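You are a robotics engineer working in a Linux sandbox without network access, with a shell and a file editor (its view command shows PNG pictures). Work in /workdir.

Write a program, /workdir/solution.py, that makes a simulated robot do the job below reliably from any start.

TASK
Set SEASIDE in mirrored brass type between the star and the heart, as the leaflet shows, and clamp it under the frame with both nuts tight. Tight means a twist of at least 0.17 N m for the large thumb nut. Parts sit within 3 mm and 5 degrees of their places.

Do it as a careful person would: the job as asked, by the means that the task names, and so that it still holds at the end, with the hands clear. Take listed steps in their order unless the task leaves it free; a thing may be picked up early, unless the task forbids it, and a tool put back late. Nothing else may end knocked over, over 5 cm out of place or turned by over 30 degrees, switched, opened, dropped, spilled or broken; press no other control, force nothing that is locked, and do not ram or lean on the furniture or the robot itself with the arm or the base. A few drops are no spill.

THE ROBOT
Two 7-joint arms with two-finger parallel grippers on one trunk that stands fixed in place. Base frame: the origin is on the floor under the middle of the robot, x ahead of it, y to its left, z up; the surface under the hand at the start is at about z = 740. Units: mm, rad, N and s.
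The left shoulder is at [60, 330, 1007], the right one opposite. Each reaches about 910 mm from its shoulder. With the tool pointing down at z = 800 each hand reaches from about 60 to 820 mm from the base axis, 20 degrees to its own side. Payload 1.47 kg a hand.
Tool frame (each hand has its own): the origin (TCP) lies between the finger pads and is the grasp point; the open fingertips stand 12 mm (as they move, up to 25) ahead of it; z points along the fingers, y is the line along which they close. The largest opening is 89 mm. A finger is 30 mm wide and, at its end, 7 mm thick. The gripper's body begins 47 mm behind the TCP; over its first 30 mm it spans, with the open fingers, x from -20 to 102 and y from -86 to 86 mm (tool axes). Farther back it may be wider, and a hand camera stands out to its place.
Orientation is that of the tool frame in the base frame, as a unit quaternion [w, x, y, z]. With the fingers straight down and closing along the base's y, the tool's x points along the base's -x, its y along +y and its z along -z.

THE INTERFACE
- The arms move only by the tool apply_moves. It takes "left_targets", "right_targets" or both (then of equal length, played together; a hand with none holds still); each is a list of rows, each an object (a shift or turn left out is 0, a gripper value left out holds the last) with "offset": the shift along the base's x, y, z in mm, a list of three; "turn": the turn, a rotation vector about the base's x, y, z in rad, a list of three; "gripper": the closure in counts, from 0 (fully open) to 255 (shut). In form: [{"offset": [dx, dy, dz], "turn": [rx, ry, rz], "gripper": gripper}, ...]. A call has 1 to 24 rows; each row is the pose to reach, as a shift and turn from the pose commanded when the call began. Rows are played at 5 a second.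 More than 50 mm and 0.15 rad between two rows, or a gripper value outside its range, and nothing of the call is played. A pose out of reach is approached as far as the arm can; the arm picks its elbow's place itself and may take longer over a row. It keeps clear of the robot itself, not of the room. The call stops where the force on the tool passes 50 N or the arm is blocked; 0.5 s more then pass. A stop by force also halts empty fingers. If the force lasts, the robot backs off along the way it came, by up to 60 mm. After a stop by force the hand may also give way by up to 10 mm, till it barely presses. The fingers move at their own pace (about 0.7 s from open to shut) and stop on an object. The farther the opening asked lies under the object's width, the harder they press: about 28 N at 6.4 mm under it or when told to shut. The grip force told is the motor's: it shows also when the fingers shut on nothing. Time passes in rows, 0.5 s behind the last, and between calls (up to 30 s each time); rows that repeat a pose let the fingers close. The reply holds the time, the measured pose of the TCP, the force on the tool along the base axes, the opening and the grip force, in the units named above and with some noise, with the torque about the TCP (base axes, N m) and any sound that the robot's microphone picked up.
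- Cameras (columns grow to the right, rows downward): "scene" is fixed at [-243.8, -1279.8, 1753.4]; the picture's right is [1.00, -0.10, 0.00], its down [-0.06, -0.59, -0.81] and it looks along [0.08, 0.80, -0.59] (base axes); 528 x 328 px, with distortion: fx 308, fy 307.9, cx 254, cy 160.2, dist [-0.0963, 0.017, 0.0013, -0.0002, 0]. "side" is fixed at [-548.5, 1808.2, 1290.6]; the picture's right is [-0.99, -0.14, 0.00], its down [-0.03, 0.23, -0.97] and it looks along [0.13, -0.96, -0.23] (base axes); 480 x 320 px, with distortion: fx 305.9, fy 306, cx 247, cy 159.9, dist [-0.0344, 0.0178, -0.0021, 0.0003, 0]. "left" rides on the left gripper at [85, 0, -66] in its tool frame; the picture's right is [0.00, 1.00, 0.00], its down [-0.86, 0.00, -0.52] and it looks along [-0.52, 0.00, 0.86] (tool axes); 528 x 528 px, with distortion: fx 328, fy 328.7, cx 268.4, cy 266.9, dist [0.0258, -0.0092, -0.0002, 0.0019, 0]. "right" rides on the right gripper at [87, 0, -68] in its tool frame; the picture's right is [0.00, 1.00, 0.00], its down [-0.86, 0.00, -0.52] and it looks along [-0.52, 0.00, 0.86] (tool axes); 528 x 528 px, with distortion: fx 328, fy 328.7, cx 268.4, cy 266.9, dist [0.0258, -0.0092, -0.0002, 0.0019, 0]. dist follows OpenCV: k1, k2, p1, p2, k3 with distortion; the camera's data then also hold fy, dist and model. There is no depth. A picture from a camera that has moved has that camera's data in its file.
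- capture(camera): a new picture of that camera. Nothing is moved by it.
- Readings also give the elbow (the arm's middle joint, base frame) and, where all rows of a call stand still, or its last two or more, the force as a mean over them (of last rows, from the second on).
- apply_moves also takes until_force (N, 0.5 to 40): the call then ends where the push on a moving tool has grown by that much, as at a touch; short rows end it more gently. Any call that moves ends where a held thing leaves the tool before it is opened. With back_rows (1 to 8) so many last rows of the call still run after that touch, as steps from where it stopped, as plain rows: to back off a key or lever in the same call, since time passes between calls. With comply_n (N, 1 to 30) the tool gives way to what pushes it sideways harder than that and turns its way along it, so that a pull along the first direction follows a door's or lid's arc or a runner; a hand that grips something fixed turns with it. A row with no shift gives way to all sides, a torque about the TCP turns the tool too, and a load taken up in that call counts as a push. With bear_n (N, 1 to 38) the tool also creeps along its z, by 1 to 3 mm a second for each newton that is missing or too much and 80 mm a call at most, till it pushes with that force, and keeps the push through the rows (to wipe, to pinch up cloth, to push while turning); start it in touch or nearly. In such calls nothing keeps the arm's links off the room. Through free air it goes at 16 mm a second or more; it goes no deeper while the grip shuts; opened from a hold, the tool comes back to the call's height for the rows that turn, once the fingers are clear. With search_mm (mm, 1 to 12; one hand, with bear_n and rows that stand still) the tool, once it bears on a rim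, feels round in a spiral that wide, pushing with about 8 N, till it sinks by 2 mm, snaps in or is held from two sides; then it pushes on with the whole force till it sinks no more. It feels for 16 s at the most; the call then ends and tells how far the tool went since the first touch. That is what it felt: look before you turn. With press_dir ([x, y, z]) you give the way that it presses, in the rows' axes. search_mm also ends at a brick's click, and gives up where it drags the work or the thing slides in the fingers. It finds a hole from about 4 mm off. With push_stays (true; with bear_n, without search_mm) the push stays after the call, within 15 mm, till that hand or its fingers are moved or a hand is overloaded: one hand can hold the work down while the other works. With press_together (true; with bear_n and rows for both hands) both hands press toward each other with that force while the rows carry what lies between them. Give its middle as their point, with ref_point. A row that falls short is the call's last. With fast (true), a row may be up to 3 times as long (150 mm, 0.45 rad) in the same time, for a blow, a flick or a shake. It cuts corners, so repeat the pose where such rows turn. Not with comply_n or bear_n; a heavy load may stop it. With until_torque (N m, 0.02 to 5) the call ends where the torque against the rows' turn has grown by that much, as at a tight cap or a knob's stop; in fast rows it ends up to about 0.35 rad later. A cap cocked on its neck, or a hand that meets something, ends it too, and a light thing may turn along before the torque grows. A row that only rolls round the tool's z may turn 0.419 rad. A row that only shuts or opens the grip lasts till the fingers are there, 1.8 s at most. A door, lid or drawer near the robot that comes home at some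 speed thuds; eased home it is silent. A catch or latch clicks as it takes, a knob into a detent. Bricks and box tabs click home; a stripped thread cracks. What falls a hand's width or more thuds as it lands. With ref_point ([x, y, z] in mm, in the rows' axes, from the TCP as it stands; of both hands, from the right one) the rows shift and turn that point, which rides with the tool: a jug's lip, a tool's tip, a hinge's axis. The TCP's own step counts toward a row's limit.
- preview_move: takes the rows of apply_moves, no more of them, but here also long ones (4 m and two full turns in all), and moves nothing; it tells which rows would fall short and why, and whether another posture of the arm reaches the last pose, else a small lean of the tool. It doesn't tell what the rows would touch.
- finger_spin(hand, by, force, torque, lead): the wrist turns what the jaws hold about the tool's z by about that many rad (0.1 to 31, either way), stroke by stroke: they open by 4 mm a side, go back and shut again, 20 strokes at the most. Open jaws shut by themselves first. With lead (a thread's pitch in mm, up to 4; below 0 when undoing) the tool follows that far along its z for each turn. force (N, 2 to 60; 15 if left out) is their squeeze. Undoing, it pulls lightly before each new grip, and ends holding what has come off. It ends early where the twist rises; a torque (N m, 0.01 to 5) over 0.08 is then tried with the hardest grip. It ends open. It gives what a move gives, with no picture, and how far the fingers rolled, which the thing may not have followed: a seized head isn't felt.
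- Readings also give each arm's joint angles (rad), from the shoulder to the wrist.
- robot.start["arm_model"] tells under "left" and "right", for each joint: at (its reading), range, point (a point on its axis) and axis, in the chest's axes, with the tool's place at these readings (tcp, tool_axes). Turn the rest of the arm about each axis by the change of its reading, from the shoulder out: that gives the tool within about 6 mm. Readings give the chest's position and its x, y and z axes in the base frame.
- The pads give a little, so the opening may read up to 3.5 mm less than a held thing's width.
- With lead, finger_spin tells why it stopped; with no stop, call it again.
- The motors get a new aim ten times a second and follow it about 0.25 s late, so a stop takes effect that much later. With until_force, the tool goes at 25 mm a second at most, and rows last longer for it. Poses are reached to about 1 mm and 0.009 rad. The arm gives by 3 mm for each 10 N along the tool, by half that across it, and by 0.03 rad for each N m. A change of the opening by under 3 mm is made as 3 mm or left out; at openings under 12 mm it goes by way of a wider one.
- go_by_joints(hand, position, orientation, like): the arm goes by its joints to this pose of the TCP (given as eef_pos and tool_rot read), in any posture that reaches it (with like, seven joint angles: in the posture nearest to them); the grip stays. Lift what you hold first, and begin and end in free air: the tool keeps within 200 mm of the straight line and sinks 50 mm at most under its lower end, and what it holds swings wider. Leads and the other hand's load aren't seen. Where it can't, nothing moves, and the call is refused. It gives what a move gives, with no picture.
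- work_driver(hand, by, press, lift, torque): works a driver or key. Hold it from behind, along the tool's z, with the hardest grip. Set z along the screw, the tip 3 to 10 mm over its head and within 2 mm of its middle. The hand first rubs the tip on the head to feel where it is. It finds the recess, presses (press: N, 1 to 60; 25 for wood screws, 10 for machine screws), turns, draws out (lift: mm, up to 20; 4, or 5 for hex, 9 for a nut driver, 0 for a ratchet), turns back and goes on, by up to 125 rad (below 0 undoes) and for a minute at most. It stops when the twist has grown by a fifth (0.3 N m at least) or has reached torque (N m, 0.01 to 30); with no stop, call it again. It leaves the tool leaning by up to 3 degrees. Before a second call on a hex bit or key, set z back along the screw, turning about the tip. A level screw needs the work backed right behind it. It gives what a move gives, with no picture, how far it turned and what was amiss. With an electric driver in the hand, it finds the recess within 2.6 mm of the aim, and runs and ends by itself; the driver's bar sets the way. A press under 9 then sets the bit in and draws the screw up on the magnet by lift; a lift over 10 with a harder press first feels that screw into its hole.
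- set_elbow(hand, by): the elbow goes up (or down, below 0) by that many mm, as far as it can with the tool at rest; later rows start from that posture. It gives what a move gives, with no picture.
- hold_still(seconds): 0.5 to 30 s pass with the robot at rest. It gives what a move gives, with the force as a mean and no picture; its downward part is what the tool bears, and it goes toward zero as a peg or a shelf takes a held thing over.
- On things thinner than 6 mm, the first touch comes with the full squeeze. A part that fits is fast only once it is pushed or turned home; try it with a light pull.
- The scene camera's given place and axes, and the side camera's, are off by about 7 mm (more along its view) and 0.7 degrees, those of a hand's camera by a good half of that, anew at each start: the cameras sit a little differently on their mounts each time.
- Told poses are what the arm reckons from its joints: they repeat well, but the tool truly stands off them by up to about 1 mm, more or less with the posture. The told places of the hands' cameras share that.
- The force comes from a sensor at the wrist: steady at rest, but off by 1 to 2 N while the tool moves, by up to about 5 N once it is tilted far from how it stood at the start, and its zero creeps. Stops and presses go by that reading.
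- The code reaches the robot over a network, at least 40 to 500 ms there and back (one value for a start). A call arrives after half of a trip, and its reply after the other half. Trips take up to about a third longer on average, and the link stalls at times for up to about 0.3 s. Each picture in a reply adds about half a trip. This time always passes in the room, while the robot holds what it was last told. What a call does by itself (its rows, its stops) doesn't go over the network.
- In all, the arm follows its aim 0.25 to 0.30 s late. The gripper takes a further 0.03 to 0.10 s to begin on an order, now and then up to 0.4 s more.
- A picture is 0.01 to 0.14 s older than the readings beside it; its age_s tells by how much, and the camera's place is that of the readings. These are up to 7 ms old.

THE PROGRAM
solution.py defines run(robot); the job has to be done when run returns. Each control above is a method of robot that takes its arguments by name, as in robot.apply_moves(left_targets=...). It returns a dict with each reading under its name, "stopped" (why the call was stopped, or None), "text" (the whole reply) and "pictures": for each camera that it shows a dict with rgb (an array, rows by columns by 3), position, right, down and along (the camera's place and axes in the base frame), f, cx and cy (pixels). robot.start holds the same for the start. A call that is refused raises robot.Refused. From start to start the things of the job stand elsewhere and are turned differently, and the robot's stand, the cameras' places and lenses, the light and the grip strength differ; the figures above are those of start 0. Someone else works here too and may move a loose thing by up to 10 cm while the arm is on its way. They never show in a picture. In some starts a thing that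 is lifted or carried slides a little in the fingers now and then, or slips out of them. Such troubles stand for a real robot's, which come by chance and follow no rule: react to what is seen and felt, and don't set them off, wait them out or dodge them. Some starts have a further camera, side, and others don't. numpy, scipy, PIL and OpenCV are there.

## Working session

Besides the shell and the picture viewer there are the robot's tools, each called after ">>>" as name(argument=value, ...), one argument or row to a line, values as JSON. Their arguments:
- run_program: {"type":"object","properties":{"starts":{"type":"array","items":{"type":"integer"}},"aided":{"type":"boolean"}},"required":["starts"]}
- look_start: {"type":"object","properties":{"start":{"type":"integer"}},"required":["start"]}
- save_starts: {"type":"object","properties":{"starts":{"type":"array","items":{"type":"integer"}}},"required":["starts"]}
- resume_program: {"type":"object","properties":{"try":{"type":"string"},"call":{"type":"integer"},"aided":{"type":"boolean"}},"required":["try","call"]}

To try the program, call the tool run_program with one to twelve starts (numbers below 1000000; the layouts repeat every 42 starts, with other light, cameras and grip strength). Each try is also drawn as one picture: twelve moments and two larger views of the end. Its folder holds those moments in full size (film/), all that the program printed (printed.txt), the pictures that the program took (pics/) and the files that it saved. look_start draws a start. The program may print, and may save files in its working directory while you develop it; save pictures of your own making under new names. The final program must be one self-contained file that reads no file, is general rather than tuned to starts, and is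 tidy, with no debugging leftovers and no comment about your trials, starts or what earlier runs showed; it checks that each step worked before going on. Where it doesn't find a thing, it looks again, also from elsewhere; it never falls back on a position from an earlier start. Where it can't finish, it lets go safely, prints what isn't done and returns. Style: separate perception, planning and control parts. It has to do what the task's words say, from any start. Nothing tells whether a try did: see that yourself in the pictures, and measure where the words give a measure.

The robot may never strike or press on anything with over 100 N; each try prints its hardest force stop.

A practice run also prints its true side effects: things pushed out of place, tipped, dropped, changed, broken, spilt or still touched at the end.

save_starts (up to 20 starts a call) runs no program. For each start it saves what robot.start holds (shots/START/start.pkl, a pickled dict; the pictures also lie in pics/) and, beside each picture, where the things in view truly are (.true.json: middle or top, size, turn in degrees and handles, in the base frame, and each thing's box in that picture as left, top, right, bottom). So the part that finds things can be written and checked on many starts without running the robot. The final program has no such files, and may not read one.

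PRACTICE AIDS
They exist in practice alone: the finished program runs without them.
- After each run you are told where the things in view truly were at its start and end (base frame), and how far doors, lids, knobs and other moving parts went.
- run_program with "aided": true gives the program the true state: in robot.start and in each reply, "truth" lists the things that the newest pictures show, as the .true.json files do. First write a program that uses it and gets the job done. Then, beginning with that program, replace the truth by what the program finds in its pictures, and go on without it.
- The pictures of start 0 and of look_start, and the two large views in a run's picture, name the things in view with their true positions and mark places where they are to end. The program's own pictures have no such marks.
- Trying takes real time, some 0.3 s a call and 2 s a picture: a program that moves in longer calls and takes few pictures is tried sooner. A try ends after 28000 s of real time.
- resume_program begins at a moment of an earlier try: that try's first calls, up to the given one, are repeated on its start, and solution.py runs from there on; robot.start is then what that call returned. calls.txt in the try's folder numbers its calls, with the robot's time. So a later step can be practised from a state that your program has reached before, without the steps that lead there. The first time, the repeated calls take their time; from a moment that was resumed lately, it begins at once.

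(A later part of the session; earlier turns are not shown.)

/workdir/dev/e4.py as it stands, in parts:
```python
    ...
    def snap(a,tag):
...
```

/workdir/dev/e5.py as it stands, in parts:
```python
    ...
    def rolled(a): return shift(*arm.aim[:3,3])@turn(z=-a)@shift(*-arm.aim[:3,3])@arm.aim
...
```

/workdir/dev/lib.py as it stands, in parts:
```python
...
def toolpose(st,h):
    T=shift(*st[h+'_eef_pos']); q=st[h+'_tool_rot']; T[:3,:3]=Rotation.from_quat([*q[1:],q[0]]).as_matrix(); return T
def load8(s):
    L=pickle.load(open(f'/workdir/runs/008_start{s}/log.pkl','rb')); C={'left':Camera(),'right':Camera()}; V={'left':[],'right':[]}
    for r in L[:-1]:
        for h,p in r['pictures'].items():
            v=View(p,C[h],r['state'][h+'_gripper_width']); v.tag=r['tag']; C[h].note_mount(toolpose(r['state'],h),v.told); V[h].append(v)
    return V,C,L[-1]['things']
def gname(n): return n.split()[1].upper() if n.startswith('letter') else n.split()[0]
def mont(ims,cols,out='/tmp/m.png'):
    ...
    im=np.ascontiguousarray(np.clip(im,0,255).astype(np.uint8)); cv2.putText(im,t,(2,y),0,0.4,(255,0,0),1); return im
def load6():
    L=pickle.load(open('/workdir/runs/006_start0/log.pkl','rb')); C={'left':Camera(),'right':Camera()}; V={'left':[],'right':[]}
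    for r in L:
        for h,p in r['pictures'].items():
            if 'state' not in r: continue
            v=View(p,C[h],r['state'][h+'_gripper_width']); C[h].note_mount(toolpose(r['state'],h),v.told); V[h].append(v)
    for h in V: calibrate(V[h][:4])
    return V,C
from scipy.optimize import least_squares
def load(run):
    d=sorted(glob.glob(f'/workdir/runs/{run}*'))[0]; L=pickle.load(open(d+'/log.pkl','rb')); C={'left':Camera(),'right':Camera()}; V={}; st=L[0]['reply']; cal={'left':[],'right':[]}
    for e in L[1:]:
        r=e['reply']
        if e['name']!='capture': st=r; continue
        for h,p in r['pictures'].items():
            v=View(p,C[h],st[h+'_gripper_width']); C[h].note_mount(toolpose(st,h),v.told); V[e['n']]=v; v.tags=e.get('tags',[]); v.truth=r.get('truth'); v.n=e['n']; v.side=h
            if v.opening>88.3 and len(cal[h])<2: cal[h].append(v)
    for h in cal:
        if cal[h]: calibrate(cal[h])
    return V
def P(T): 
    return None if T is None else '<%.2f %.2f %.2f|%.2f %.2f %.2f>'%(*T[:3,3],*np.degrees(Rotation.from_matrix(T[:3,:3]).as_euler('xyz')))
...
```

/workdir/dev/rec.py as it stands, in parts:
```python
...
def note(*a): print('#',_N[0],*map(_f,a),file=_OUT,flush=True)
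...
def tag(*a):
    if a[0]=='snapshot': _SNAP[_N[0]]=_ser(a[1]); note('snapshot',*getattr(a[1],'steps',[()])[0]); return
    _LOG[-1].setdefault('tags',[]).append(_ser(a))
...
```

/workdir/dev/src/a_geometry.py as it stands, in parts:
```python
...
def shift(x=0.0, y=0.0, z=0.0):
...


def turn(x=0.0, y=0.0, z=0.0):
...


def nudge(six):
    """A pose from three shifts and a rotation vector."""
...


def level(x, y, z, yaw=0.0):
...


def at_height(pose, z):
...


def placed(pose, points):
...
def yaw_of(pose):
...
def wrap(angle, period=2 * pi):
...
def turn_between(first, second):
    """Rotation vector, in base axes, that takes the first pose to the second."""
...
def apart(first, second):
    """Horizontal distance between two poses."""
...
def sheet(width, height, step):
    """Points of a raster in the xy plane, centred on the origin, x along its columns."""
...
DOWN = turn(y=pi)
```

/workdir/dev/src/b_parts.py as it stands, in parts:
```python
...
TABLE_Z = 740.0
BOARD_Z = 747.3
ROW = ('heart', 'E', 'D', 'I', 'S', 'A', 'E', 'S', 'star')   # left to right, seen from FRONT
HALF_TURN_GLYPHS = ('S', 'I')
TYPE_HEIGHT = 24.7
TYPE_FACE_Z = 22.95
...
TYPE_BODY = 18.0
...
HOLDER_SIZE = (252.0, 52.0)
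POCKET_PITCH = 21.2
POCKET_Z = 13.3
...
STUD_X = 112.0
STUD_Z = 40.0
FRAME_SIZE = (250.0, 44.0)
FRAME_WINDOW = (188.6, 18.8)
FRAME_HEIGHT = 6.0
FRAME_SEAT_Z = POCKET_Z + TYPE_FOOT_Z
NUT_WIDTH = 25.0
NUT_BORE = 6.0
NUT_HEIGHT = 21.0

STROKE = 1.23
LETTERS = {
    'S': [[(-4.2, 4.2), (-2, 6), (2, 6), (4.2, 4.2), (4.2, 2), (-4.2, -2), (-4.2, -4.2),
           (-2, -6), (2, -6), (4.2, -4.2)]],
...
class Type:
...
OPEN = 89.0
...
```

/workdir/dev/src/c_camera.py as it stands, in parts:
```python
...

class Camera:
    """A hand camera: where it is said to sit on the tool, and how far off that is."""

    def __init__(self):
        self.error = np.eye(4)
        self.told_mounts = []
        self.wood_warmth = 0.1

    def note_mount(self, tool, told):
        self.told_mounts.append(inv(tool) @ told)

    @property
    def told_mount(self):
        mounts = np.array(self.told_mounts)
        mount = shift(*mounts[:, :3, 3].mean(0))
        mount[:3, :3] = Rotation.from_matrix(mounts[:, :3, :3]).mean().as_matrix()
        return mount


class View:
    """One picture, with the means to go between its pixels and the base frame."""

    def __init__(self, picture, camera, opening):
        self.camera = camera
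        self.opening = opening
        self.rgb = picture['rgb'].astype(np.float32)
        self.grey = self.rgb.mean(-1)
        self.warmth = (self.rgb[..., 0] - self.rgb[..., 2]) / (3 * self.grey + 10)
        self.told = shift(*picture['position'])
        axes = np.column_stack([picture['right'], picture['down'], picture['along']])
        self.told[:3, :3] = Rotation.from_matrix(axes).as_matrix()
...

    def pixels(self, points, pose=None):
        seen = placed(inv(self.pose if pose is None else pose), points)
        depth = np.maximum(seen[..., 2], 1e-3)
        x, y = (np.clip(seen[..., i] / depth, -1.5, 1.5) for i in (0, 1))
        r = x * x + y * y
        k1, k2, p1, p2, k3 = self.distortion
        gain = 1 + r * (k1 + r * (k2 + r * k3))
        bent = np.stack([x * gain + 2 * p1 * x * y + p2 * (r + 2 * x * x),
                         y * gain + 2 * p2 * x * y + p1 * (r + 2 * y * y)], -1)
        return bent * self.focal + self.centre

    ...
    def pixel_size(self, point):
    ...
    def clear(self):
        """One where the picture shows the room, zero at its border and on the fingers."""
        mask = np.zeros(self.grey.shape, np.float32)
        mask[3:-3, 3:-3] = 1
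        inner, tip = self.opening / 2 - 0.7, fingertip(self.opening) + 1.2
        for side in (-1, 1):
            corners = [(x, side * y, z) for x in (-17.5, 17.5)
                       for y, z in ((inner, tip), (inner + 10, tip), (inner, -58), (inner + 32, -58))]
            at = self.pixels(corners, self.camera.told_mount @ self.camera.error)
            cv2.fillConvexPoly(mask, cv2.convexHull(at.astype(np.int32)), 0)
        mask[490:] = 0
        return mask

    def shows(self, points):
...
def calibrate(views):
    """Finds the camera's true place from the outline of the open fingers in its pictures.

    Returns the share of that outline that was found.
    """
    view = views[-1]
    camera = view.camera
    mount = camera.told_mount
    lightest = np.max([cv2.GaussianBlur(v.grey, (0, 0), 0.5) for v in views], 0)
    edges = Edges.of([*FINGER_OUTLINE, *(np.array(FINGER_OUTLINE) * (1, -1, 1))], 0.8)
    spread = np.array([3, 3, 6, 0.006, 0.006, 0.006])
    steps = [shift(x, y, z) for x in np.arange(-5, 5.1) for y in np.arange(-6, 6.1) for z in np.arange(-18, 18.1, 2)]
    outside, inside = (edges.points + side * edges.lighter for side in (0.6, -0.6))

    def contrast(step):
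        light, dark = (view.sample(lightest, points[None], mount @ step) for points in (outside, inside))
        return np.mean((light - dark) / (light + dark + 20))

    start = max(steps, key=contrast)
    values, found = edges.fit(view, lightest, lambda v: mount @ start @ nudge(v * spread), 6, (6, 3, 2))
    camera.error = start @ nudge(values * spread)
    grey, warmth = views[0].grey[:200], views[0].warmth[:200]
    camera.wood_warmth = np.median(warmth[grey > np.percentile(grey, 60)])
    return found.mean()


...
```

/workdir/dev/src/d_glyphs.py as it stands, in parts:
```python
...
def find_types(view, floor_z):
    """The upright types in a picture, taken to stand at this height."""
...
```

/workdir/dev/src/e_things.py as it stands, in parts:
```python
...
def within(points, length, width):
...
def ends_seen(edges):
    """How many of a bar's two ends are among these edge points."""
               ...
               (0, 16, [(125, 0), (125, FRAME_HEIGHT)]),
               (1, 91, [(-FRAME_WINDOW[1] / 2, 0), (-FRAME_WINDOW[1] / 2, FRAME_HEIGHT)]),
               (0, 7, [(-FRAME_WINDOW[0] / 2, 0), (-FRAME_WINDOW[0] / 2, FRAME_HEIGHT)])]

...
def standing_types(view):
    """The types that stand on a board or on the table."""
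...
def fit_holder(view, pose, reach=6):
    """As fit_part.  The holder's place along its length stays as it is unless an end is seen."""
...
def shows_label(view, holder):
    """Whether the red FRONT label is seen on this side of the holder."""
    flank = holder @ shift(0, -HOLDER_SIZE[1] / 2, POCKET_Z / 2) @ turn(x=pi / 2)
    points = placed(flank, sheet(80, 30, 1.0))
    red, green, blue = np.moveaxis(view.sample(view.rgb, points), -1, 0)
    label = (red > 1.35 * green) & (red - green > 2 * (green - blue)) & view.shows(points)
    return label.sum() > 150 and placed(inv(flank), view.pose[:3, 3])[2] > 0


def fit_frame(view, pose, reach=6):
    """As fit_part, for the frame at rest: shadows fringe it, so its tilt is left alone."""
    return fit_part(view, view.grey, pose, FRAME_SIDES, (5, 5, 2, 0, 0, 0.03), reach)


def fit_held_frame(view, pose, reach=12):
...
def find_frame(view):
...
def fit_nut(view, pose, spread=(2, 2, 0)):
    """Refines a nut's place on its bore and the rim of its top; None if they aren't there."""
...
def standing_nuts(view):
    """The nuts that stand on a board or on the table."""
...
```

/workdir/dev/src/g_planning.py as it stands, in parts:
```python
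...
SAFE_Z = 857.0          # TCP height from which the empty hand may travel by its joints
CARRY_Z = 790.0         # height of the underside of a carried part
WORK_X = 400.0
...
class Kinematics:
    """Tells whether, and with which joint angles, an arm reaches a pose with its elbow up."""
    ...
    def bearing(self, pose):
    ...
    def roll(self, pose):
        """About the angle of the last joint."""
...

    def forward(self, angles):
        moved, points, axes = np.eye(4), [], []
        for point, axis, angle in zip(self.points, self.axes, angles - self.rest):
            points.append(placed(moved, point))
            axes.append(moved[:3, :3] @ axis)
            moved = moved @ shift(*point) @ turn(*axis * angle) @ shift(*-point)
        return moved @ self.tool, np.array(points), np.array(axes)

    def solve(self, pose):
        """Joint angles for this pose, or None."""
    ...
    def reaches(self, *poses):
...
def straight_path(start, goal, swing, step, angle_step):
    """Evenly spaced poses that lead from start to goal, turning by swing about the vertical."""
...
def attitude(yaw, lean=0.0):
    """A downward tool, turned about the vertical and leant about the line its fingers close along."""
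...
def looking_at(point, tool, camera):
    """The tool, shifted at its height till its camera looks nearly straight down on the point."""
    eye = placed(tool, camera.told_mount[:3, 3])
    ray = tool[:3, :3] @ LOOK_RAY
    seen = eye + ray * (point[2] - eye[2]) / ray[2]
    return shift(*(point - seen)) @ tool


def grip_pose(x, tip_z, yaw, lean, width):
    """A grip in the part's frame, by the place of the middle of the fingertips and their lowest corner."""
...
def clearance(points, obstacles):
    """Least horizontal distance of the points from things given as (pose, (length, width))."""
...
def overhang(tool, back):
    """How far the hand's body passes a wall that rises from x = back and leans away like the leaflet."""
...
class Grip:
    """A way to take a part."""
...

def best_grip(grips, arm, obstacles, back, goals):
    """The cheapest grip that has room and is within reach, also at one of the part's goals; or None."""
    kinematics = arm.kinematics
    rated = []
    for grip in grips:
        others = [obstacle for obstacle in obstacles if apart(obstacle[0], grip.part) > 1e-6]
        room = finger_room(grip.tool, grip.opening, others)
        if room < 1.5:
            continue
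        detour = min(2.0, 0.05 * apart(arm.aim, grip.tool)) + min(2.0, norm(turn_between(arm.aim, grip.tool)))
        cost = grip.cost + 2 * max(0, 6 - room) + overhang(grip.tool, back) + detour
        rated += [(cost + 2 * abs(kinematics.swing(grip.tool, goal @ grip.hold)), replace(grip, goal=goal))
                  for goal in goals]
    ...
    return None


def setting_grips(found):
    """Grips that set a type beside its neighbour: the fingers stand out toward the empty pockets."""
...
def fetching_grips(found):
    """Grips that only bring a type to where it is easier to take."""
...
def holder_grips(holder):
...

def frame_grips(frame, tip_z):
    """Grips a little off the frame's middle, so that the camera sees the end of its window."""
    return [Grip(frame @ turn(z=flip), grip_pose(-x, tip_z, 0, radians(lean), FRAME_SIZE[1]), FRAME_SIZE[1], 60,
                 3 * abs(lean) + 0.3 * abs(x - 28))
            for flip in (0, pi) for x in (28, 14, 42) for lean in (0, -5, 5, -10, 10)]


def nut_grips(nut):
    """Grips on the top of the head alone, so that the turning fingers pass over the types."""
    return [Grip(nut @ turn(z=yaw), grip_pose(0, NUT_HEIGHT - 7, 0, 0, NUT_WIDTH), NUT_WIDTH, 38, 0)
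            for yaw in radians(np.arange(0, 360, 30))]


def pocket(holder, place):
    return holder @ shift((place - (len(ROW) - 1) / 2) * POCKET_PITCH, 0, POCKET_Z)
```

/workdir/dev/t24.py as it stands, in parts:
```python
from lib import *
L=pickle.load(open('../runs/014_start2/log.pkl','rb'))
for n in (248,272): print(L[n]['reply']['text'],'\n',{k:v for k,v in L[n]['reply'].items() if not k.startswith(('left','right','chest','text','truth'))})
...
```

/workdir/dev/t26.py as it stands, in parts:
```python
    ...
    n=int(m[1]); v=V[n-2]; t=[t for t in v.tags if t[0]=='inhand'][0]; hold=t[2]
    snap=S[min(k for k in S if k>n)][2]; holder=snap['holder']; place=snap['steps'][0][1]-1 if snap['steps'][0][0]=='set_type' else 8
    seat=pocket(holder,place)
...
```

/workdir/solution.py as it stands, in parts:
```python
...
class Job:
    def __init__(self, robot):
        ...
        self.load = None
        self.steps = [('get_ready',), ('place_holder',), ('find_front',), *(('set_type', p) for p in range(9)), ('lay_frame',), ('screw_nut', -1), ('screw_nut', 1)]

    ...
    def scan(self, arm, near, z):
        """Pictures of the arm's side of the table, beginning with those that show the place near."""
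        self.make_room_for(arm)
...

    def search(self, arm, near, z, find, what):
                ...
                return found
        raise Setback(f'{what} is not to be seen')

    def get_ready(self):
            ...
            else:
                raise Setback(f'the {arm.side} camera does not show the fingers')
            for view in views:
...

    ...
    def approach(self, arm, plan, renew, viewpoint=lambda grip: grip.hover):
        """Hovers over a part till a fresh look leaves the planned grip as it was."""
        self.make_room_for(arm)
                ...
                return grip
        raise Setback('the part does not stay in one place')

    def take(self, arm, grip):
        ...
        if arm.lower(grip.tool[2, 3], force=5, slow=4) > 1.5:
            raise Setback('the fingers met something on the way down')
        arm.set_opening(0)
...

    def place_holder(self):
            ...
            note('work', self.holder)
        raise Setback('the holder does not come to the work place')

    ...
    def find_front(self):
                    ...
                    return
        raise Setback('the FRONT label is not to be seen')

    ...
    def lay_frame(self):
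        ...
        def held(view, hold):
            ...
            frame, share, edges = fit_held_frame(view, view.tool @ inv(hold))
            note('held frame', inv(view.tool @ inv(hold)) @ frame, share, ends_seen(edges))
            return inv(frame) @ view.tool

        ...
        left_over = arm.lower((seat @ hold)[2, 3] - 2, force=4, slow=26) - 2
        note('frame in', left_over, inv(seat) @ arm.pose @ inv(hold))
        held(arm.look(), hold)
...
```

```bash
cd /workdir/dev && python3 - <<'E'
import pickle
L=pickle.load(open('../runs/015_start2/log.pkl','rb'))
print({e['reply']['stopped'] for e in L if e['reply'].get('stopped')})
L=pickle.load(open('../runs/014_start2/log.pkl','rb'))
print({e['reply']['stopped'][15:] for e in L if e['reply'].get('stopped')})
def sub(f,a,b,c=1):
    s=open(f).read(); assert a in s,(f,a); open(f,'w').write(s.replace(a,b,c))
s=open('src/c_camera.py').read()
a=s.index('class Camera:'); b=s.index('    def pixels(')
s=s[:a]+'''class Camera:
    """A hand camera: its pose on the tool, and how warm the wooden table looks to it."""

    def __init__(self, picture, tool):
        pose = shift(*picture['position'])
        axes = np.column_stack([picture['right'], picture['down'], picture['along']])
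        pose[:3, :3] = Rotation.from_matrix(axes).as_matrix()
        self.mount = self.told_mount = inv(tool) @ pose
        self.wood_warmth = 0.1


class View:
    """One picture, with the means to go between its pixels and the base frame."""

    def __init__(self, picture, camera, tool, opening):
        self.camera = camera
        self.tool = tool
        self.opening = opening
        self.rgb = picture['rgb'].astype(np.float32)
        self.grey = self.rgb.mean(-1)
        self.warmth = (self.rgb[..., 0] - self.rgb[..., 2]) / (3 * self.grey + 10)
        self.focal = np.array([picture['f'], picture.get('fy', picture['f'])])
        self.centre = np.array([picture['cx'], picture['cy']])
        self.distortion = np.array(picture.get('dist', np.zeros(5)), float)

    @property
    def pose(self):
        return self.tool @ self.camera.mount

'''+s[b:]
s=s.replace('self.pixels(corners, self.camera.told_mount @ self.camera.error)','self.pixels(corners, self.camera.mount)')
s=s.replace('camera.error = start @ nudge(values * spread)','camera.mount = mount @ start @ nudge(values * spread)')
open('src/c_camera.py','w').write(s)
sub('src/g_planning.py','camera.told_mount[:3, 3]','camera.mount[:3, 3]')
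sub('src/b_parts.py','FRAME_WINDOW = (188.6, 18.8)','FRAME_WINDOW = (189.0, 20.0)')
sub('src/b_parts.py','NUT_HEIGHT = 21.0\n','NUT_HEIGHT = 21.0\nNUT_SEAT_Z = FRAME_SEAT_Z + FRAME_HEIGHT\nTHREAD_PITCH = 1.0\nTHREAD_TURNS = 6\n')
sub('src/e_things.py','''               (1, 91, [(-FRAME_WINDOW[1] / 2, 0), (-FRAME_WINDOW[1] / 2, FRAME_HEIGHT)]),
''','')
s=open('lib.py').read()
a=s.index('def load8'); b=s.index('def gname'); s=s[:a]+s[b:]
a=s.index('def load6'); b=s.index('from scipy.optimize'); s=s[:a]+s[b:]
a=s.index('def load(run)'); b=s.index('def P(T)')
s=s[:a]+'''def rundir(run): return sorted(glob.glob(f'/workdir/runs/{run}*'))[0]
def snaps(run): return pickle.load(open(rundir(run)+'/snap.pkl','rb'))
def load(run,base=None):
    """base: the run whose calibration is used (for resumed runs)"""
    L=pickle.load(open(rundir(run)+'/log.pkl','rb')); V={}; st=L[0]['reply']; cal={'left':[],'right':[]}
    if base: C={v.side:v.camera for v in load(base).values()}
    else: C={h:Camera(st['pictures'][h],toolpose(st,h)) for h in cal}
    for e in L[1:]:
        r=e['reply']
        if e['name']!='capture': st=r; continue
        for h,p in r['pictures'].items():
            v=View(p,C[h],toolpose(st,h),st[h+'_gripper_width']); V[e['n']]=v; v.tags=e.get('tags',[]); v.truth=r.get('truth'); v.n=e['n']; v.side=h
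            if v.opening>88.3 and len(cal[h])<2: cal[h].append(v)
    for h in cal:
        if cal[h] and not base: calibrate(cal[h])
    return V
'''+s[b:]
open('lib.py','w').write(s)
E
cat > src/f_bench.py <<'E'


# ======================================================================================
# Perception: what is known of the table
# ======================================================================================

def pocket(holder, place):
    return holder @ shift((place - (len(ROW) - 1) / 2) * POCKET_PITCH, 0, POCKET_Z)


def types_in_pockets(view, holder, slack):
    """For each place seen to hold its type the right way round, how far that is from the pocket's middle."""
    offsets = {}
    for found in find_types(view, holder[2, 3] + POCKET_Z):
        period = pi if found.glyph in HALF_TURN_GLYPHS else 2 * pi
        for place, glyph in enumerate(ROW):
            offset = inv(pocket(holder, place)) @ found.pose
            if glyph == found.glyph and norm(offset[:2, 3]) < slack and abs(wrap(yaw_of(offset), period)) < radians(5):
                offsets[place] = offset[:2, 3]
    return offsets


def align_to_row(view, holder, offsets):
    """The holder's pose as its types tell it.  Those seen from straight above count most."""
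    places = np.array(list(offsets))
    along, across = np.array(list(offsets.values())).T
    points = np.array([pocket(np.eye(4), place)[:3, 3] for place in places])
    sizes = view.pixel_size(placed(holder, points + (0, 0, TYPE_HEIGHT)))
    weights = (sizes.min() / sizes) ** 2
    slope = 0.0
    if np.ptp(places) >= 4:
        slope = np.polyfit(points[:, 0], across, 1, w=weights)[0]
    return holder @ level(np.average(along, weights=weights ** 6),
                          np.average(across - slope * points[:, 0], weights=weights), 0, slope)


class Bench:
    """The places of the parts, as last seen."""

    def __init__(self):
        self.holder = None
        self.frame = None
        self.types = []     # the loose ones
        self.nuts = []
        self.back = 0.0     # the x behind which the table isn't known to be free

    def off_holder(self, pose):
        return self.holder is None or not within(placed(inv(self.holder), pose[:3, 3]), *np.add(HOLDER_SIZE, 10))

    @staticmethod
    def is_stale(view, pose, seen):
        """Whether this view shows a place well enough to replace what was known of it."""
        points = placed(pose, sheet(36, 36, 18) + (0, 0, TYPE_FACE_Z))
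        plain = view.shows(points).all() and view.pixel_size(pose[:3, 3]) < 1.0
        return plain or any(apart(pose, other) < 15 for other in seen)

    def note_types(self, view):
        seen = [t for t in standing_types(view) if self.off_holder(t.pose)]
        self.types = seen + [t for t in self.types if not self.is_stale(view, t.pose, [s.pose for s in seen])]

    def note_nuts(self, view):
        seen = [nut for nut in standing_nuts(view) if self.off_holder(nut)]
        self.nuts = seen + [nut for nut in self.nuts if not self.is_stale(view, nut, seen)]

    def note_row(self, view, covered=False):
        """Refines the holder's pose.  Gives the places whose types are seen to sit right, or None
        if the holder isn't where it was.  If the frame covers its edges, the types alone tell.
        """
        holder = self.holder
        if not covered:
            holder, share, _ = fit_holder(view, holder)
            note('holder', holder, share)
            if share < 0.6:
                return None
        offsets = types_in_pockets(view, holder, 5)
        if offsets:
            middle = np.median(list(offsets.values()), 0)
            note('row', *(f'{place}:{x:.1f},{y:.1f}' for place, (x, y) in offsets.items()))
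            offsets = {place: offset for place, offset in offsets.items() if norm(offset - middle) < 2.2}
        self.holder = align_to_row(view, holder, offsets) if offsets else holder
        return set(offsets)

    def forget(self, pose):
        self.types = [t for t in self.types if apart(t.pose, pose) > 1]
        self.nuts = [nut for nut in self.nuts if apart(nut, pose) > 1]

    def obstacles(self):
        """Each as its pose and its length and width."""
        return [*((t.pose, (TYPE_BODY, TYPE_BODY)) for t in self.types),
                *((nut, (NUT_WIDTH, NUT_WIDTH)) for nut in self.nuts), (self.holder, HOLDER_SIZE)]
E
python3 - <<'E'
s=open('src/g_planning.py').read()
a=s.index('\n\ndef pocket('); s=s[:a]
s=s.replace('''    def forward(self, angles):''','''    def rolled(self, pose, roll):
        """A downward tool at the place of this pose, with the last joint at about that angle."""
        return shift(*pose[:3, 3]) @ attitude(self.bearing(pose) + self.sign * (roll + pi))

    def forward(self, angles):''')
s=s.replace('''def best_grip(grips, arm, obstacles, back, goals):''','''def best_grip(grips, arm, bench, goals):''')
s=s.replace("for obstacle in obstacles if apart(obstacle[0], grip.part) > 1e-6]","for obstacle in bench.obstacles() if apart(obstacle[0], grip.part) > 1e-6]")
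s=s.replace("overhang(grip.tool, back)","overhang(grip.tool, bench.back)")
s=s.replace('''def frame_grips(frame, tip_z):
    """Grips a little off the frame's middle, so that the camera sees the end of its window."""
    return [Grip(frame @ turn(z=flip), grip_pose(-x, tip_z, 0, radians(lean), FRAME_SIZE[1]), FRAME_SIZE[1], 60,
                 3 * abs(lean) + 0.3 * abs(x - 28))''','''def frame_grips(frame):
    """Grips a little off the frame's middle, so that the camera sees one of its ends."""
    floor_z = BOARD_Z if frame[2, 3] > BOARD_Z - 3 else TABLE_Z
    tip_z = max(floor_z + 1.2 - frame[2, 3], -6)
    return [Grip(frame @ turn(z=flip), grip_pose(-x, tip_z, 0, radians(lean), FRAME_SIZE[1]), FRAME_SIZE[1], 60,
                 3 * abs(lean) + 0.3 * abs(x - 28))''')
s=s.replace('''grip_pose(0, NUT_HEIGHT - 7, 0, 0, NUT_WIDTH), NUT_WIDTH, 38, 0)
            for yaw in radians(np.arange(0, 360, 30))]''','''NUT_HOLD, NUT_WIDTH, NUT_OPENING, 0)
            for yaw in radians(np.arange(0, 360, 30))]''')
s=s.replace('''def nut_grips(nut):
    """Grips on the top of the head alone, so that the turning fingers pass over the types."""
''','''# A nut is held by the top of its head alone, so that the turning fingers pass over the types.
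NUT_HOLD = grip_pose(0, NUT_HEIGHT - 7, 0, 0, NUT_WIDTH)
NUT_OPENING = 37


def nut_grips(nut):
''')
s=s.rstrip('\n')+'''


def free_spot(bench, arm):
    """A place on the bare table, on the arm's side of the holder, to put a small part down."""
    sign = arm.kinematics.sign
    spots = [level(x, bench.holder[1, 3] + sign * y, TABLE_Z, yaw_of(bench.holder))
             for y in (200, 270) for x in (WORK_X, WORK_X - 70)]
    return max(spots, key=lambda spot: min(55, clearance(spot[None, :3, 3], bench.obstacles())))
'''
open('src/g_planning.py','w').write(s)
E
cat > src/h_control.py <<'E'


# ======================================================================================
# Control
# ======================================================================================

class Setback(Exception):
    """A step went wrong; another attempt may put it right."""


class Arm:
    """One arm with its gripper and its camera."""

    def __init__(self, robot, side):
        self.robot = robot
        self.side = side
        self.reply = robot.start
        self.kinematics = Kinematics(robot.start, side)
        self.camera = Camera(robot.start['pictures'][side], self.pose)
        self.aim = self.pose    # the commanded pose, from which rows are counted
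        self.load = None        # the grip by which a part is being carried

    @property
    def pose(self):
        w, x, y, z = self.reply[f'{self.side}_tool_rot']
        pose = shift(*self.reply[f'{self.side}_eef_pos'])
        pose[:3, :3] = Rotation.from_quat([x, y, z, w]).as_matrix()
        return pose

    @property
    def opening(self):
        return self.reply[f'{self.side}_gripper_width']

    def holds(self, width):
        return -4 < self.opening - width < 2.5

    def call(self, control, **arguments):
        """Runs a control of the robot and gives the reason why it stopped, if any."""
        try:
            self.reply = getattr(self.robot, control)(**arguments)
        except self.robot.Refused as refusal:
            raise Setback(f'{control} was refused: {refusal}') from refusal
        if self.load and self.opening < self.load.width / 2:
            self.load, self.aim = None, self.pose
            raise Setback(f'a part slipped out of the {self.side} hand')
        return self.reply['stopped']

    def rows(self, rows, **options):
        return self.call('apply_moves', **{f'{self.side}_targets': rows}, **options)

    def look(self):
        self.call('hold_still', seconds=0.5)
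        picture = self.robot.capture(camera=self.side)['pictures'][self.side]
        return View(picture, self.camera, self.pose, self.opening)

    def open(self, opening):
        self.load = None
        if abs(opening - self.opening) > 1:
            self.rows([{'gripper': int(np.clip(round((89.2 - opening) / 0.3525), 0, 255))}])

    def shut_on(self, width):
        self.rows([{'gripper': 255}])
        if not self.holds(width):
            raise Setback(f'the {self.side} hand missed its grip')

    def play(self, path, **options):
        """Goes through these poses and gives the reason why it stopped early, if it did."""
        for first in range(0, len(path), 20):
            part = path[first:first + 20]
            stopped = self.rows([{'offset': (pose[:3, 3] - self.aim[:3, 3]).tolist(),
                                  'turn': turn_between(self.aim, pose).tolist()} for pose in part], **options)
            if stopped:
                self.aim = self.pose
                return stopped
            self.aim = part[-1]
        return None

    def move(self, goal, step=35.0, angle_step=0.14):
        """Goes straight to the goal, with or without a load."""
        swing = self.kinematics.swing(self.aim, goal)
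        stopped = self.play(straight_path(self.aim, goal, swing, step, angle_step))
        if stopped or norm(self.pose[:3, 3] - goal[:3, 3]) > 8:
            self.aim = self.pose
            raise Setback(f'the {self.side} hand fell short: {stopped or "out of reach"}')

    def rise(self, z):
        if self.aim[2, 3] < z - 1:
            self.move(at_height(self.aim, z), step=20)

    def travel(self, goal):
        """Takes the empty hand to a goal at or over the safe height."""
        angles = self.kinematics.solve(goal)
        if angles is None:
            raise Setback(f'a pose is out of reach of the {self.side} hand')
        self.rise(SAFE_Z)
        x, y, z, w = Rotation.from_matrix(goal[:3, :3]).as_quat().tolist()
        stopped = self.call('go_by_joints', hand=self.side, position=goal[:3, 3].tolist(),
                            orientation=[w, x, y, z], like=angles.tolist())
        self.aim = self.pose if stopped else goal
        if stopped:
            raise Setback(f'the {self.side} hand was stopped: {stopped}')

    def lower(self, z, force, slow=10.0, beyond=0.0):
        """Goes straight down to this height or that far beyond, slowly at the end, or till it meets the force.

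        Returns how far above the height it ended.
        """
        start = self.aim
        heights = np.r_[np.arange(z + slow, start[2, 3] - 1, 5.0)[::-1],
                        np.arange(z - beyond, min(z + slow, start[2, 3]) - 0.5, 2.0)[::-1]]
        if self.play([at_height(start, height) for height in heights], until_force=force):
            if apart(self.aim, start) < 2:
                self.aim = at_height(start, self.aim[2, 3])
        return self.pose[2, 3] - z

    def feel_in(self, force, width):
        """Bears down and feels round in a spiral till the held part sinks into its place."""
        self.rows([{}] * 3, bear_n=force, search_mm=width, press_dir=[0, 0, -1])
        self.aim = self.pose

    def twist(self, angle, step, sink=0.0, **options):
        """Turns the downward tool clockwise on the spot.  Tells whether it was stopped."""
        start = self.aim
        goal = shift(z=-sink) @ start @ turn(z=angle)
        stopped = self.play(straight_path(start, goal, -angle, 50, step), **options)
        if stopped:
            self.aim = shift(*start[:2, 3], self.aim[2, 3]) @ attitude(yaw_of(self.aim @ DOWN))
        return bool(stopped)

    def roll_to(self, roll, z):
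        self.twist(self.kinematics.sign * (self.kinematics.roll(self.aim) - roll), 0.4, self.aim[2, 3] - z)
E
cat > src/i_job.py <<'E'


# ======================================================================================
# The job
# ======================================================================================

ATTEMPTS = 5
STROKE_ANGLE = 4.8      # the turn that the wrist gives a nut at one go
SNUG_TORQUE = 0.08
TIGHT_TORQUE = 0.19


class Job:
    def __init__(self, robot):
        self.left, self.right = Arm(robot, 'left'), Arm(robot, 'right')
        self.bench = Bench()
        self.steps = [('survey the table', 'survey'),
                      ('bring the holder within reach', 'place_holder'),
                      ('find the front of the holder', 'find_front'),
                      *((f'set type {place + 1} ({glyph})', 'set_type', place) for place, glyph in enumerate(ROW)),
                      ('lay the frame', 'lay_frame'),
                      ('screw on the first nut', 'screw_nut', -1),
                      ('screw on the second nut', 'screw_nut', 1),
                      ('tighten the first nut again', 'tighten', -1),
                      ('check the finished work', 'check_work')]

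    # ---- Looking for things ----

    def park(self, arm):
        sign = arm.kinematics.sign
        rest = shift(350, sign * 480, 1000) @ attitude(sign * 0.9)
        if apart(arm.aim, rest) > 10:
            arm.travel(rest)

    def make_room_for(self, arm):
        self.park(self.right if arm is self.left else self.left)

    def scan(self, arm, near, z):
        """Pictures of the arm's side of the table, beginning with those that show the place near."""
        self.make_room_for(arm)
        sign, ahead = arm.kinematics.sign, 0.6 * (z - TABLE_Z) - 50
        first = np.array([np.clip(near[0] - ahead, 280, 540), near[1]])
        spots = [np.array([x, sign * y]) for x in (290, 410, 530) for y in (-130, 0, 130, 260, 390)]
        for x, y in [first, *sorted(spots, key=lambda spot: norm(spot - first))]:
            poses = [shift(x, y, z) @ attitude(sign * yaw, -0.16) for yaw in (0, 0.3, 0.6, 0.9)]
            reachable = [pose for pose in poses if arm.kinematics.reaches(pose)]
            if reachable:
                arm.travel(reachable[0])
                arm.open(OPEN)
                yield arm.look()

    def search(self, arm, near, z, find, what):
        for view in self.scan(arm, near, z):
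            found = find(view)
            if found is not None:
                return found
        raise Setback(f'{what} is not to be seen')

    def survey(self):
        bench = self.bench
        for arm, y, note_parts in ((self.right, -310, bench.note_nuts), (self.left, 270, bench.note_types)):
            views = []
            for view in self.scan(arm, (640, y), 1030):
                views.append(view)
                if len(views) >= 2 and calibrate(views) > 0.85:
                    break
            else:
                raise Setback(f'the {arm.side} camera does not show the fingers')
            for view in views:
                note_parts(view)
                if arm is self.right and bench.frame is None:
                    bench.frame = find_frame(view)
        self.known_frame()
        bench.back = max(t.pose[0, 3] for t in self.known_types(ROW[0]) + bench.types) + 55
        note('survey', bench.frame, bench.nuts, len(bench.types))

    def known_types(self, glyph):
        def wanted(view=None):
            if view:
                self.bench.note_types(view)
            return [t for t in self.bench.types if t.glyph == glyph] or None
        return wanted() or self.search(self.left, self.left.aim[:2, 3], 980, wanted, f'the {glyph} type')

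    def known_nuts(self):
        def wanted(view=None):
            if view:
                self.bench.note_nuts(view)
            return self.bench.nuts or None
        return wanted() or self.search(self.right, self.right.aim[:2, 3], 980, wanted, 'a nut')

    def known_frame(self):
        if self.bench.frame is None:
            self.bench.frame = self.search(self.right, self.right.aim[:2, 3], 1080, find_frame, 'the frame')
        return self.bench.frame

    def find_holder_again(self, arm):
        last = self.bench.holder
        holder = self.search(arm, last[:2, 3], 1020, find_holder, 'the holder')
        self.bench.holder = holder if abs(wrap(yaw_of(holder) - yaw_of(last))) < pi / 2 else holder @ turn(z=pi)

    def look_at_row(self, arm, place, covered=False):
        """Looks down on this place of the row.  Gives the view and the places whose types sit right."""
        arm.move(looking_at(placed(pocket(self.bench.holder, place), (0, 0, TYPE_HEIGHT)), arm.aim, arm.camera))
        view = arm.look()
        filled = self.bench.note_row(view, covered)
        if filled is None:
            raise Setback('the holder is not where it was')
        return view, filled

    # ---- Taking and carrying ----

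    def approach(self, arm, plan, renew, viewpoint):
        """Hovers over a part till a fresh look leaves the planned grip as it was."""
        self.make_room_for(arm)
        last = None
        for _ in range(7):
            grip = plan()
            if grip is None:
                raise Setback('no grip has room and is within reach')
            note('plan', grip.part, grip.hold, grip.opening, grip.cost)
            if last and apart(last.tool, grip.tool) < 12 and norm(turn_between(last.tool, grip.tool)) < 0.2:
                return grip
            arm.travel(next(pose for pose in (viewpoint(grip), grip.hover) if arm.kinematics.reaches(pose)))
            arm.open(grip.opening)
            renew(arm.look())
            last = grip
        raise Setback('the part does not stay in one place')

    def take(self, arm, grip):
        """Grips the part and gives the tool's pose in the part's frame."""
        arm.open(grip.opening)
        arm.move(grip.hover)
        if arm.lower(grip.tool[2, 3], force=5, slow=4) > 2.5:
            raise Setback('the fingers met something on the way down')
        arm.shut_on(grip.width)
        arm.load = grip
        astray = (inv(grip.part) @ arm.pose)[0, 3] - grip.hold[0, 3]
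        return shift(x=astray) @ grip.hold

    def lift(self, arm, grip):
        self.bench.forget(grip.part)
        hold = self.take(arm, grip)
        arm.rise(CARRY_Z + hold[2, 3])
        return hold

    @staticmethod
    def put_down(arm, tool):
        arm.rise(max(CARRY_Z + arm.load.hold[2, 3], tool[2, 3] + 10))
        arm.move(at_height(tool, arm.aim[2, 3]))
        arm.lower(tool[2, 3], force=4, beyond=2)
        arm.open(arm.load.opening)
        arm.rise(SAFE_Z)

    def let_go(self):
        """Puts back what a hand still carries and takes the hands up."""
        for arm in (self.left, self.right):
            if arm.load:
                self.put_down(arm, arm.load.tool)
            elif arm.aim[2, 3] < SAFE_Z - 1:
                arm.open(min(OPEN, arm.opening + 8))
                arm.rise(SAFE_Z)

    # ---- The holder ----

    def place_holder(self):
        """Slides the holder to where both hands reach all of it from straight above."""
        bench = self.bench
        y = (np.mean([t.pose[1, 3] for t in bench.types]) + self.known_frame()[1, 3]) / 2
        goals = [level(WORK_X, y, TABLE_Z, yaw) for yaw in (pi / 2, -pi / 2)]
        bench.holder = self.search(self.left, (620, y), 1100, find_holder, 'the holder')
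        for _ in range(3):
            if apart(bench.holder, goals[0]) < 40 and abs(wrap(yaw_of(bench.holder) - pi / 2, pi)) < radians(10):
                return
            self.slide_holder(goals)
            self.find_holder_again(self.left)
            note('work', bench.holder)
        raise Setback('the holder does not come to the work place')

    def slide_holder(self, goals):
        bench = self.bench

        def plan(arm):
            return best_grip(holder_grips(bench.holder), arm, bench, goals)

        def renew(view):
            holder, share, _ = fit_holder(view, bench.holder)
            note('holder', holder, share)
            if share < 0.7:
                raise Setback('the holder is not where it was')
            bench.holder = holder

        arm = min((self.left, self.right), key=lambda arm: getattr(plan(arm), 'cost', np.inf))
        grip = self.approach(arm, lambda: plan(arm), renew, lambda grip: grip.hover)
        self.take(arm, grip)
        arm.load = None
        arm.move(level(*grip.goal[:3, 3], yaw_of(grip.part)) @ grip.hold, step=12)
        arm.move(grip.goal @ grip.hold, step=12, angle_step=0.06)
        bench.holder = grip.goal
        arm.open(grip.opening)
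        arm.rise(SAFE_Z)

    def find_front(self):
        arm, bench = self.left, self.bench
        for distance in (50, 100):
            for holder in sorted((bench.holder, bench.holder @ turn(z=pi)), key=lambda pose: -pose[0, 1]):
                arm.travel(holder @ shift(0, -distance, 160) @ attitude(pi / 2, -0.2))
                if shows_label(arm.look(), holder):
                    bench.holder = holder
                    return
        raise Setback('the FRONT label is not to be seen')

    # ---- The types ----

    def plan_type(self, place):
        arm, bench = self.left, self.bench
        types = self.known_types(ROW[place])
        return (best_grip([grip for t in types for grip in setting_grips(t)], arm, bench, [pocket(bench.holder, place)])
                or best_grip([grip for t in types for grip in fetching_grips(t)], arm, bench, [free_spot(bench, arm)]))

    def pick_type(self, place):
        """Lifts a type for this place, after fetching it nearer if need be.  Gives the hold."""
        arm, bench = self.left, self.bench
        for _ in range(3):
            grip = self.approach(arm, lambda: self.plan_type(place), bench.note_types,
                                 lambda grip: looking_at(placed(grip.part, (0, 0, TYPE_HEIGHT)), grip.hover, arm.camera))
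            hold = self.lift(arm, grip)
            if not bench.off_holder(grip.goal):
                return hold
            self.put_down(arm, grip.goal @ hold)
            bench.types.append(Type(ROW[place], grip.goal, 1.0))
        raise Setback('the type cannot be gripped in the right way')

    def set_type(self, place):
        arm, bench = self.left, self.bench
        hold = self.pick_type(place)
        arm.move(looking_at(placed(pocket(bench.holder, place - 1), (0, 0, TYPE_HEIGHT)),
                            at_height(pocket(bench.holder, place), CARRY_Z) @ hold, arm.camera))
        filled = bench.note_row(arm.look())
        tag('inhand', ROW[place], hold)
        if filled is None or (place and place - 1 not in filled):
            raise Setback('the row is not where it was')
        seat = pocket(bench.holder, place) @ hold
        arm.move(at_height(seat, arm.aim[2, 3]))
        left_over = arm.lower(seat[2, 3], force=5, beyond=2)
        note('insert', ROW[place], left_over, inv(seat @ inv(hold)) @ arm.pose @ inv(hold))
        if left_over > 3:
            arm.feel_in(8, 3)
            note('felt', inv(seat @ inv(hold)) @ arm.pose @ inv(hold))
        arm.open(30)
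        arm.rise(SAFE_Z)
        if place not in self.look_at_row(arm, place)[1]:
            raise Setback('the type does not sit in its pocket')

    # ---- The frame ----

    def plan_frame(self):
        seat = self.bench.holder @ shift(z=FRAME_SEAT_Z)
        return best_grip(frame_grips(self.known_frame()), self.right, self.bench, [seat, seat @ turn(z=pi)])

    def held_frame(self, view, hold):
        """The tool's pose in the frame's frame, as this view shows it."""
        frame, share, edges = fit_held_frame(view, view.tool @ inv(hold))
        tag('inframe', hold)
        note('held frame', inv(view.tool @ inv(hold)) @ frame, share, ends_seen(edges))
        if share < 0.6 or not ends_seen(edges):
            raise Setback('the frame has turned in the fingers')
        return inv(frame) @ view.tool

    def lay_frame(self):
        arm, bench = self.right, self.bench

        def renew(view):
            frame, share, edges = fit_frame(view, bench.frame)
            note('frame', frame, share, ends_seen(edges))
            bench.frame = frame if share > 0.5 and ends_seen(edges) else None

        grip = self.approach(arm, self.plan_frame, renew, lambda grip: at_height(grip.tool, 900))
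        bench.frame = None
        hold = self.lift(arm, grip)
        hold = self.held_frame(arm.look(), hold)
        seat = inv(bench.holder) @ grip.goal
        for z in (CARRY_Z, TABLE_Z + STUD_Z + 4):
            arm.move(at_height(bench.holder @ seat, z) @ hold, step=25)
            view = arm.look()
            hold = self.held_frame(view, hold)
            if len(bench.note_row(view, covered=True)) < 2:
                raise Setback('the row is not where it was')
            note('off', inv(bench.holder @ seat) @ view.tool @ inv(hold))
        seat = bench.holder @ seat
        arm.move(at_height(seat, z) @ hold)
        left_over = arm.lower((seat @ hold)[2, 3], force=4, slow=26, beyond=1)
        note('frame in', left_over, inv(seat) @ arm.pose @ inv(hold))
        if left_over > 9:
            arm.feel_in(6, 3)
            note('felt', inv(seat) @ arm.pose @ inv(hold))
        view = arm.look()
        ends = placed(inv(seat) @ view.tool @ inv(self.held_frame(view, hold)), [(-STUD_X, 0, 0), (STUD_X, 0, 0)])
        note('ends', ends)
        if ends[:, 2].max() > 9:
            raise Setback('the frame does not go down over the types')
        arm.open(grip.opening)
        arm.rise(SAFE_Z)

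    # ---- The nuts ----

    def nut_seat(self, end):
        return level(*placed(self.bench.holder, (end * STUD_X, 0, NUT_SEAT_Z)), -pi / 2)

    def plan_nut(self, end):
        return best_grip([grip for nut in self.known_nuts() for grip in nut_grips(nut)],
                         self.right, self.bench, [self.nut_seat(end)])

    def find_stud(self, end):
        """Looks down on the type beside this stud, from which the stud's place follows."""
        if len(self.look_at_row(self.right, 0 if end < 0 else len(ROW) - 1, covered=True)[1]) < 2:
            raise Setback('the row is not where it was')

    def screw_nut(self, end):
        arm, bench = self.right, self.bench
        grip = self.approach(arm, lambda: self.plan_nut(end), bench.note_nuts,
                             lambda grip: looking_at(placed(grip.part, (0, 0, NUT_HEIGHT)), grip.hover, arm.camera))
        hold = self.lift(arm, grip)
        arm.move(at_height(self.nut_seat(end), CARRY_Z) @ hold)
        self.find_stud(end)
        tag('innut', hold)
        thread = self.nut_seat(end) @ shift(z=THREAD_TURNS * THREAD_PITCH) @ hold
        arm.move(at_height(thread, arm.aim[2, 3]))
        left_over = arm.lower(thread[2, 3], force=4, slow=14, beyond=3)
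        note('nut on', left_over, inv(thread) @ arm.pose)
        if left_over > 4:
            arm.feel_in(6, 3)
            note('felt', inv(thread) @ arm.pose)
        if arm.pose[2, 3] > thread[2, 3] + 5:
            raise Setback('the nut does not go on its stud')
        arm.open(NUT_OPENING)
        self.turn_nut(end)

    def turn_nut(self, end):
        """With the open fingers round the nut, runs it down stroke by stroke and makes it tight."""
        arm = self.right
        z = (self.nut_seat(end) @ NUT_HOLD)[2, 3]
        sink = STROKE_ANGLE / (2 * pi) * THREAD_PITCH
        arm.move(shift(*arm.aim[:2, 3], z + sink) @ attitude(yaw_of(arm.aim @ DOWN)))
        for stroke in range(round(1.5 * THREAD_TURNS * THREAD_PITCH / sink)):
            arm.roll_to(-STROKE_ANGLE / 2, z + sink)
            arm.shut_on(NUT_WIDTH)
            snug = arm.twist(STROKE_ANGLE, 0.4, sink, until_torque=SNUG_TORQUE)
            arm.open(NUT_OPENING)
            if snug:
                break
        else:
            raise Setback('the nut turns without getting tight')
        note('snug', stroke)
        for _ in range(4):
            arm.roll_to(-1.5, z)
            arm.shut_on(NUT_WIDTH)
            arm.twist(1.8, 0.1)
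            arm.open(NUT_OPENING)
            arm.shut_on(NUT_WIDTH)
            tight = arm.twist(0.9, 0.05, until_torque=TIGHT_TORQUE)
            arm.open(NUT_OPENING)
            note('tight', tight)
            if tight:
                break
        view = arm.look()
        nut = fit_nut(view, level(*view.tool[:2, 3], self.nut_seat(end)[2, 3]), (0.3, 0.3, 3))
        note('seated', None if nut is None else inv(self.nut_seat(end)) @ nut)
        arm.rise(SAFE_Z)
        if not tight:
            raise Setback('the fingers slip before the nut is tight')

    def tighten(self, end):
        arm = self.right
        tool = arm.kinematics.rolled(self.nut_seat(end) @ NUT_HOLD, 0)
        arm.travel(at_height(tool, SAFE_Z))
        arm.open(NUT_OPENING)
        self.find_stud(end)
        tool = arm.kinematics.rolled(self.nut_seat(end) @ NUT_HOLD, 0)
        arm.move(at_height(tool, SAFE_Z))
        if arm.lower(tool[2, 3] + 1, force=5) > 2.5:
            raise Setback('the fingers met something on the way down')
        self.turn_nut(end)

    def check_work(self):
        pass

    # ---- Running the steps ----

    def attempt(self, step, *arguments):
        for attempts_left in reversed(range(ATTEMPTS)):
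            tag('snapshot', self)
            try:
                return getattr(self, step)(*arguments)
            except Setback as setback:
                note('SETBACK', step, arguments, setback)
                self.let_go()
                if not attempts_left:
                    raise

    def work(self):
        while self.steps:
            self.attempt(*self.steps[0][1:])
            self.steps.pop(0)
        self.park(self.right)


def run(robot):
    Job(robot).work()
E
sed -i "s/note('snapshot',\*getattr(a\[1\],'steps',\[()\])\[0\])/note('snapshot',*a[1].steps[0][1:])/" rec.py; ./build.sh
cat > sm.sh <<'E'
#!/bin/bash
# sm.sh RUNPREFIX : one-line summaries
for d in /workdir/runs/$1*; do python3 - $d <<'P'
import sys,re
d=sys.argv[1]; t=open(d+'/trace.txt').read()
ins=' '.join('%s%.0f'%(g[0] if len(g)>1 and 0 else g[:2],float(x)) for g,x in re.findall(r'insert (\w+) (\S+)',t))
g=re.findall(r'w 1[78]\.\d (2\d\.\d|1\d\.\d)',t)
print(d.split('/')[-1],'grip',g[len(g)//2] if g else '','|',ins,'| frame',re.findall(r'frame in (\S+)',t),'nut',re.findall(r'nut on (\S+)',t),'snug',re.findall(r'snug (\d+)',t),'tight',''.join(x[0] for x in re.findall(r'# \d+ tight (\w+)',t)))
for l in t.split('\n'):
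    if 'SETBACK' in l or 'Error' in l: print('    ',l[:150])
P
done
E
chmod +x sm.sh
```

```text
{'stopped in row 10 (right hand): the torque grew by the amount asked; the commanded pose is now the measured one'}
{"13 (right hand): the force on the tool changed by as much as was asked; the commanded pose now lies on the row's line, as far along as the tool got", 'e wrist rose to the torque asked for', "11 (left hand): the force on the tool changed by as much as was asked; the commanded pose now lies on the row's line, as far along as the tool got", "8 (right hand): the force on the tool changed by as much as was asked; the commanded pose now lies on the row's line, as far along as the tool got", "9 (left hand): the force on the tool changed by as much as was asked; the commanded pose now lies on the row's line, as far along as the tool got", "10 (left hand): the force on the tool changed by as much as was asked; the commanded pose now lies on the row's line, as far along as the tool got", '3 (left hand): it sank and bears again, or is held from two sides; the commanded pose is now the measured one'}
1533 ../solution.py
```

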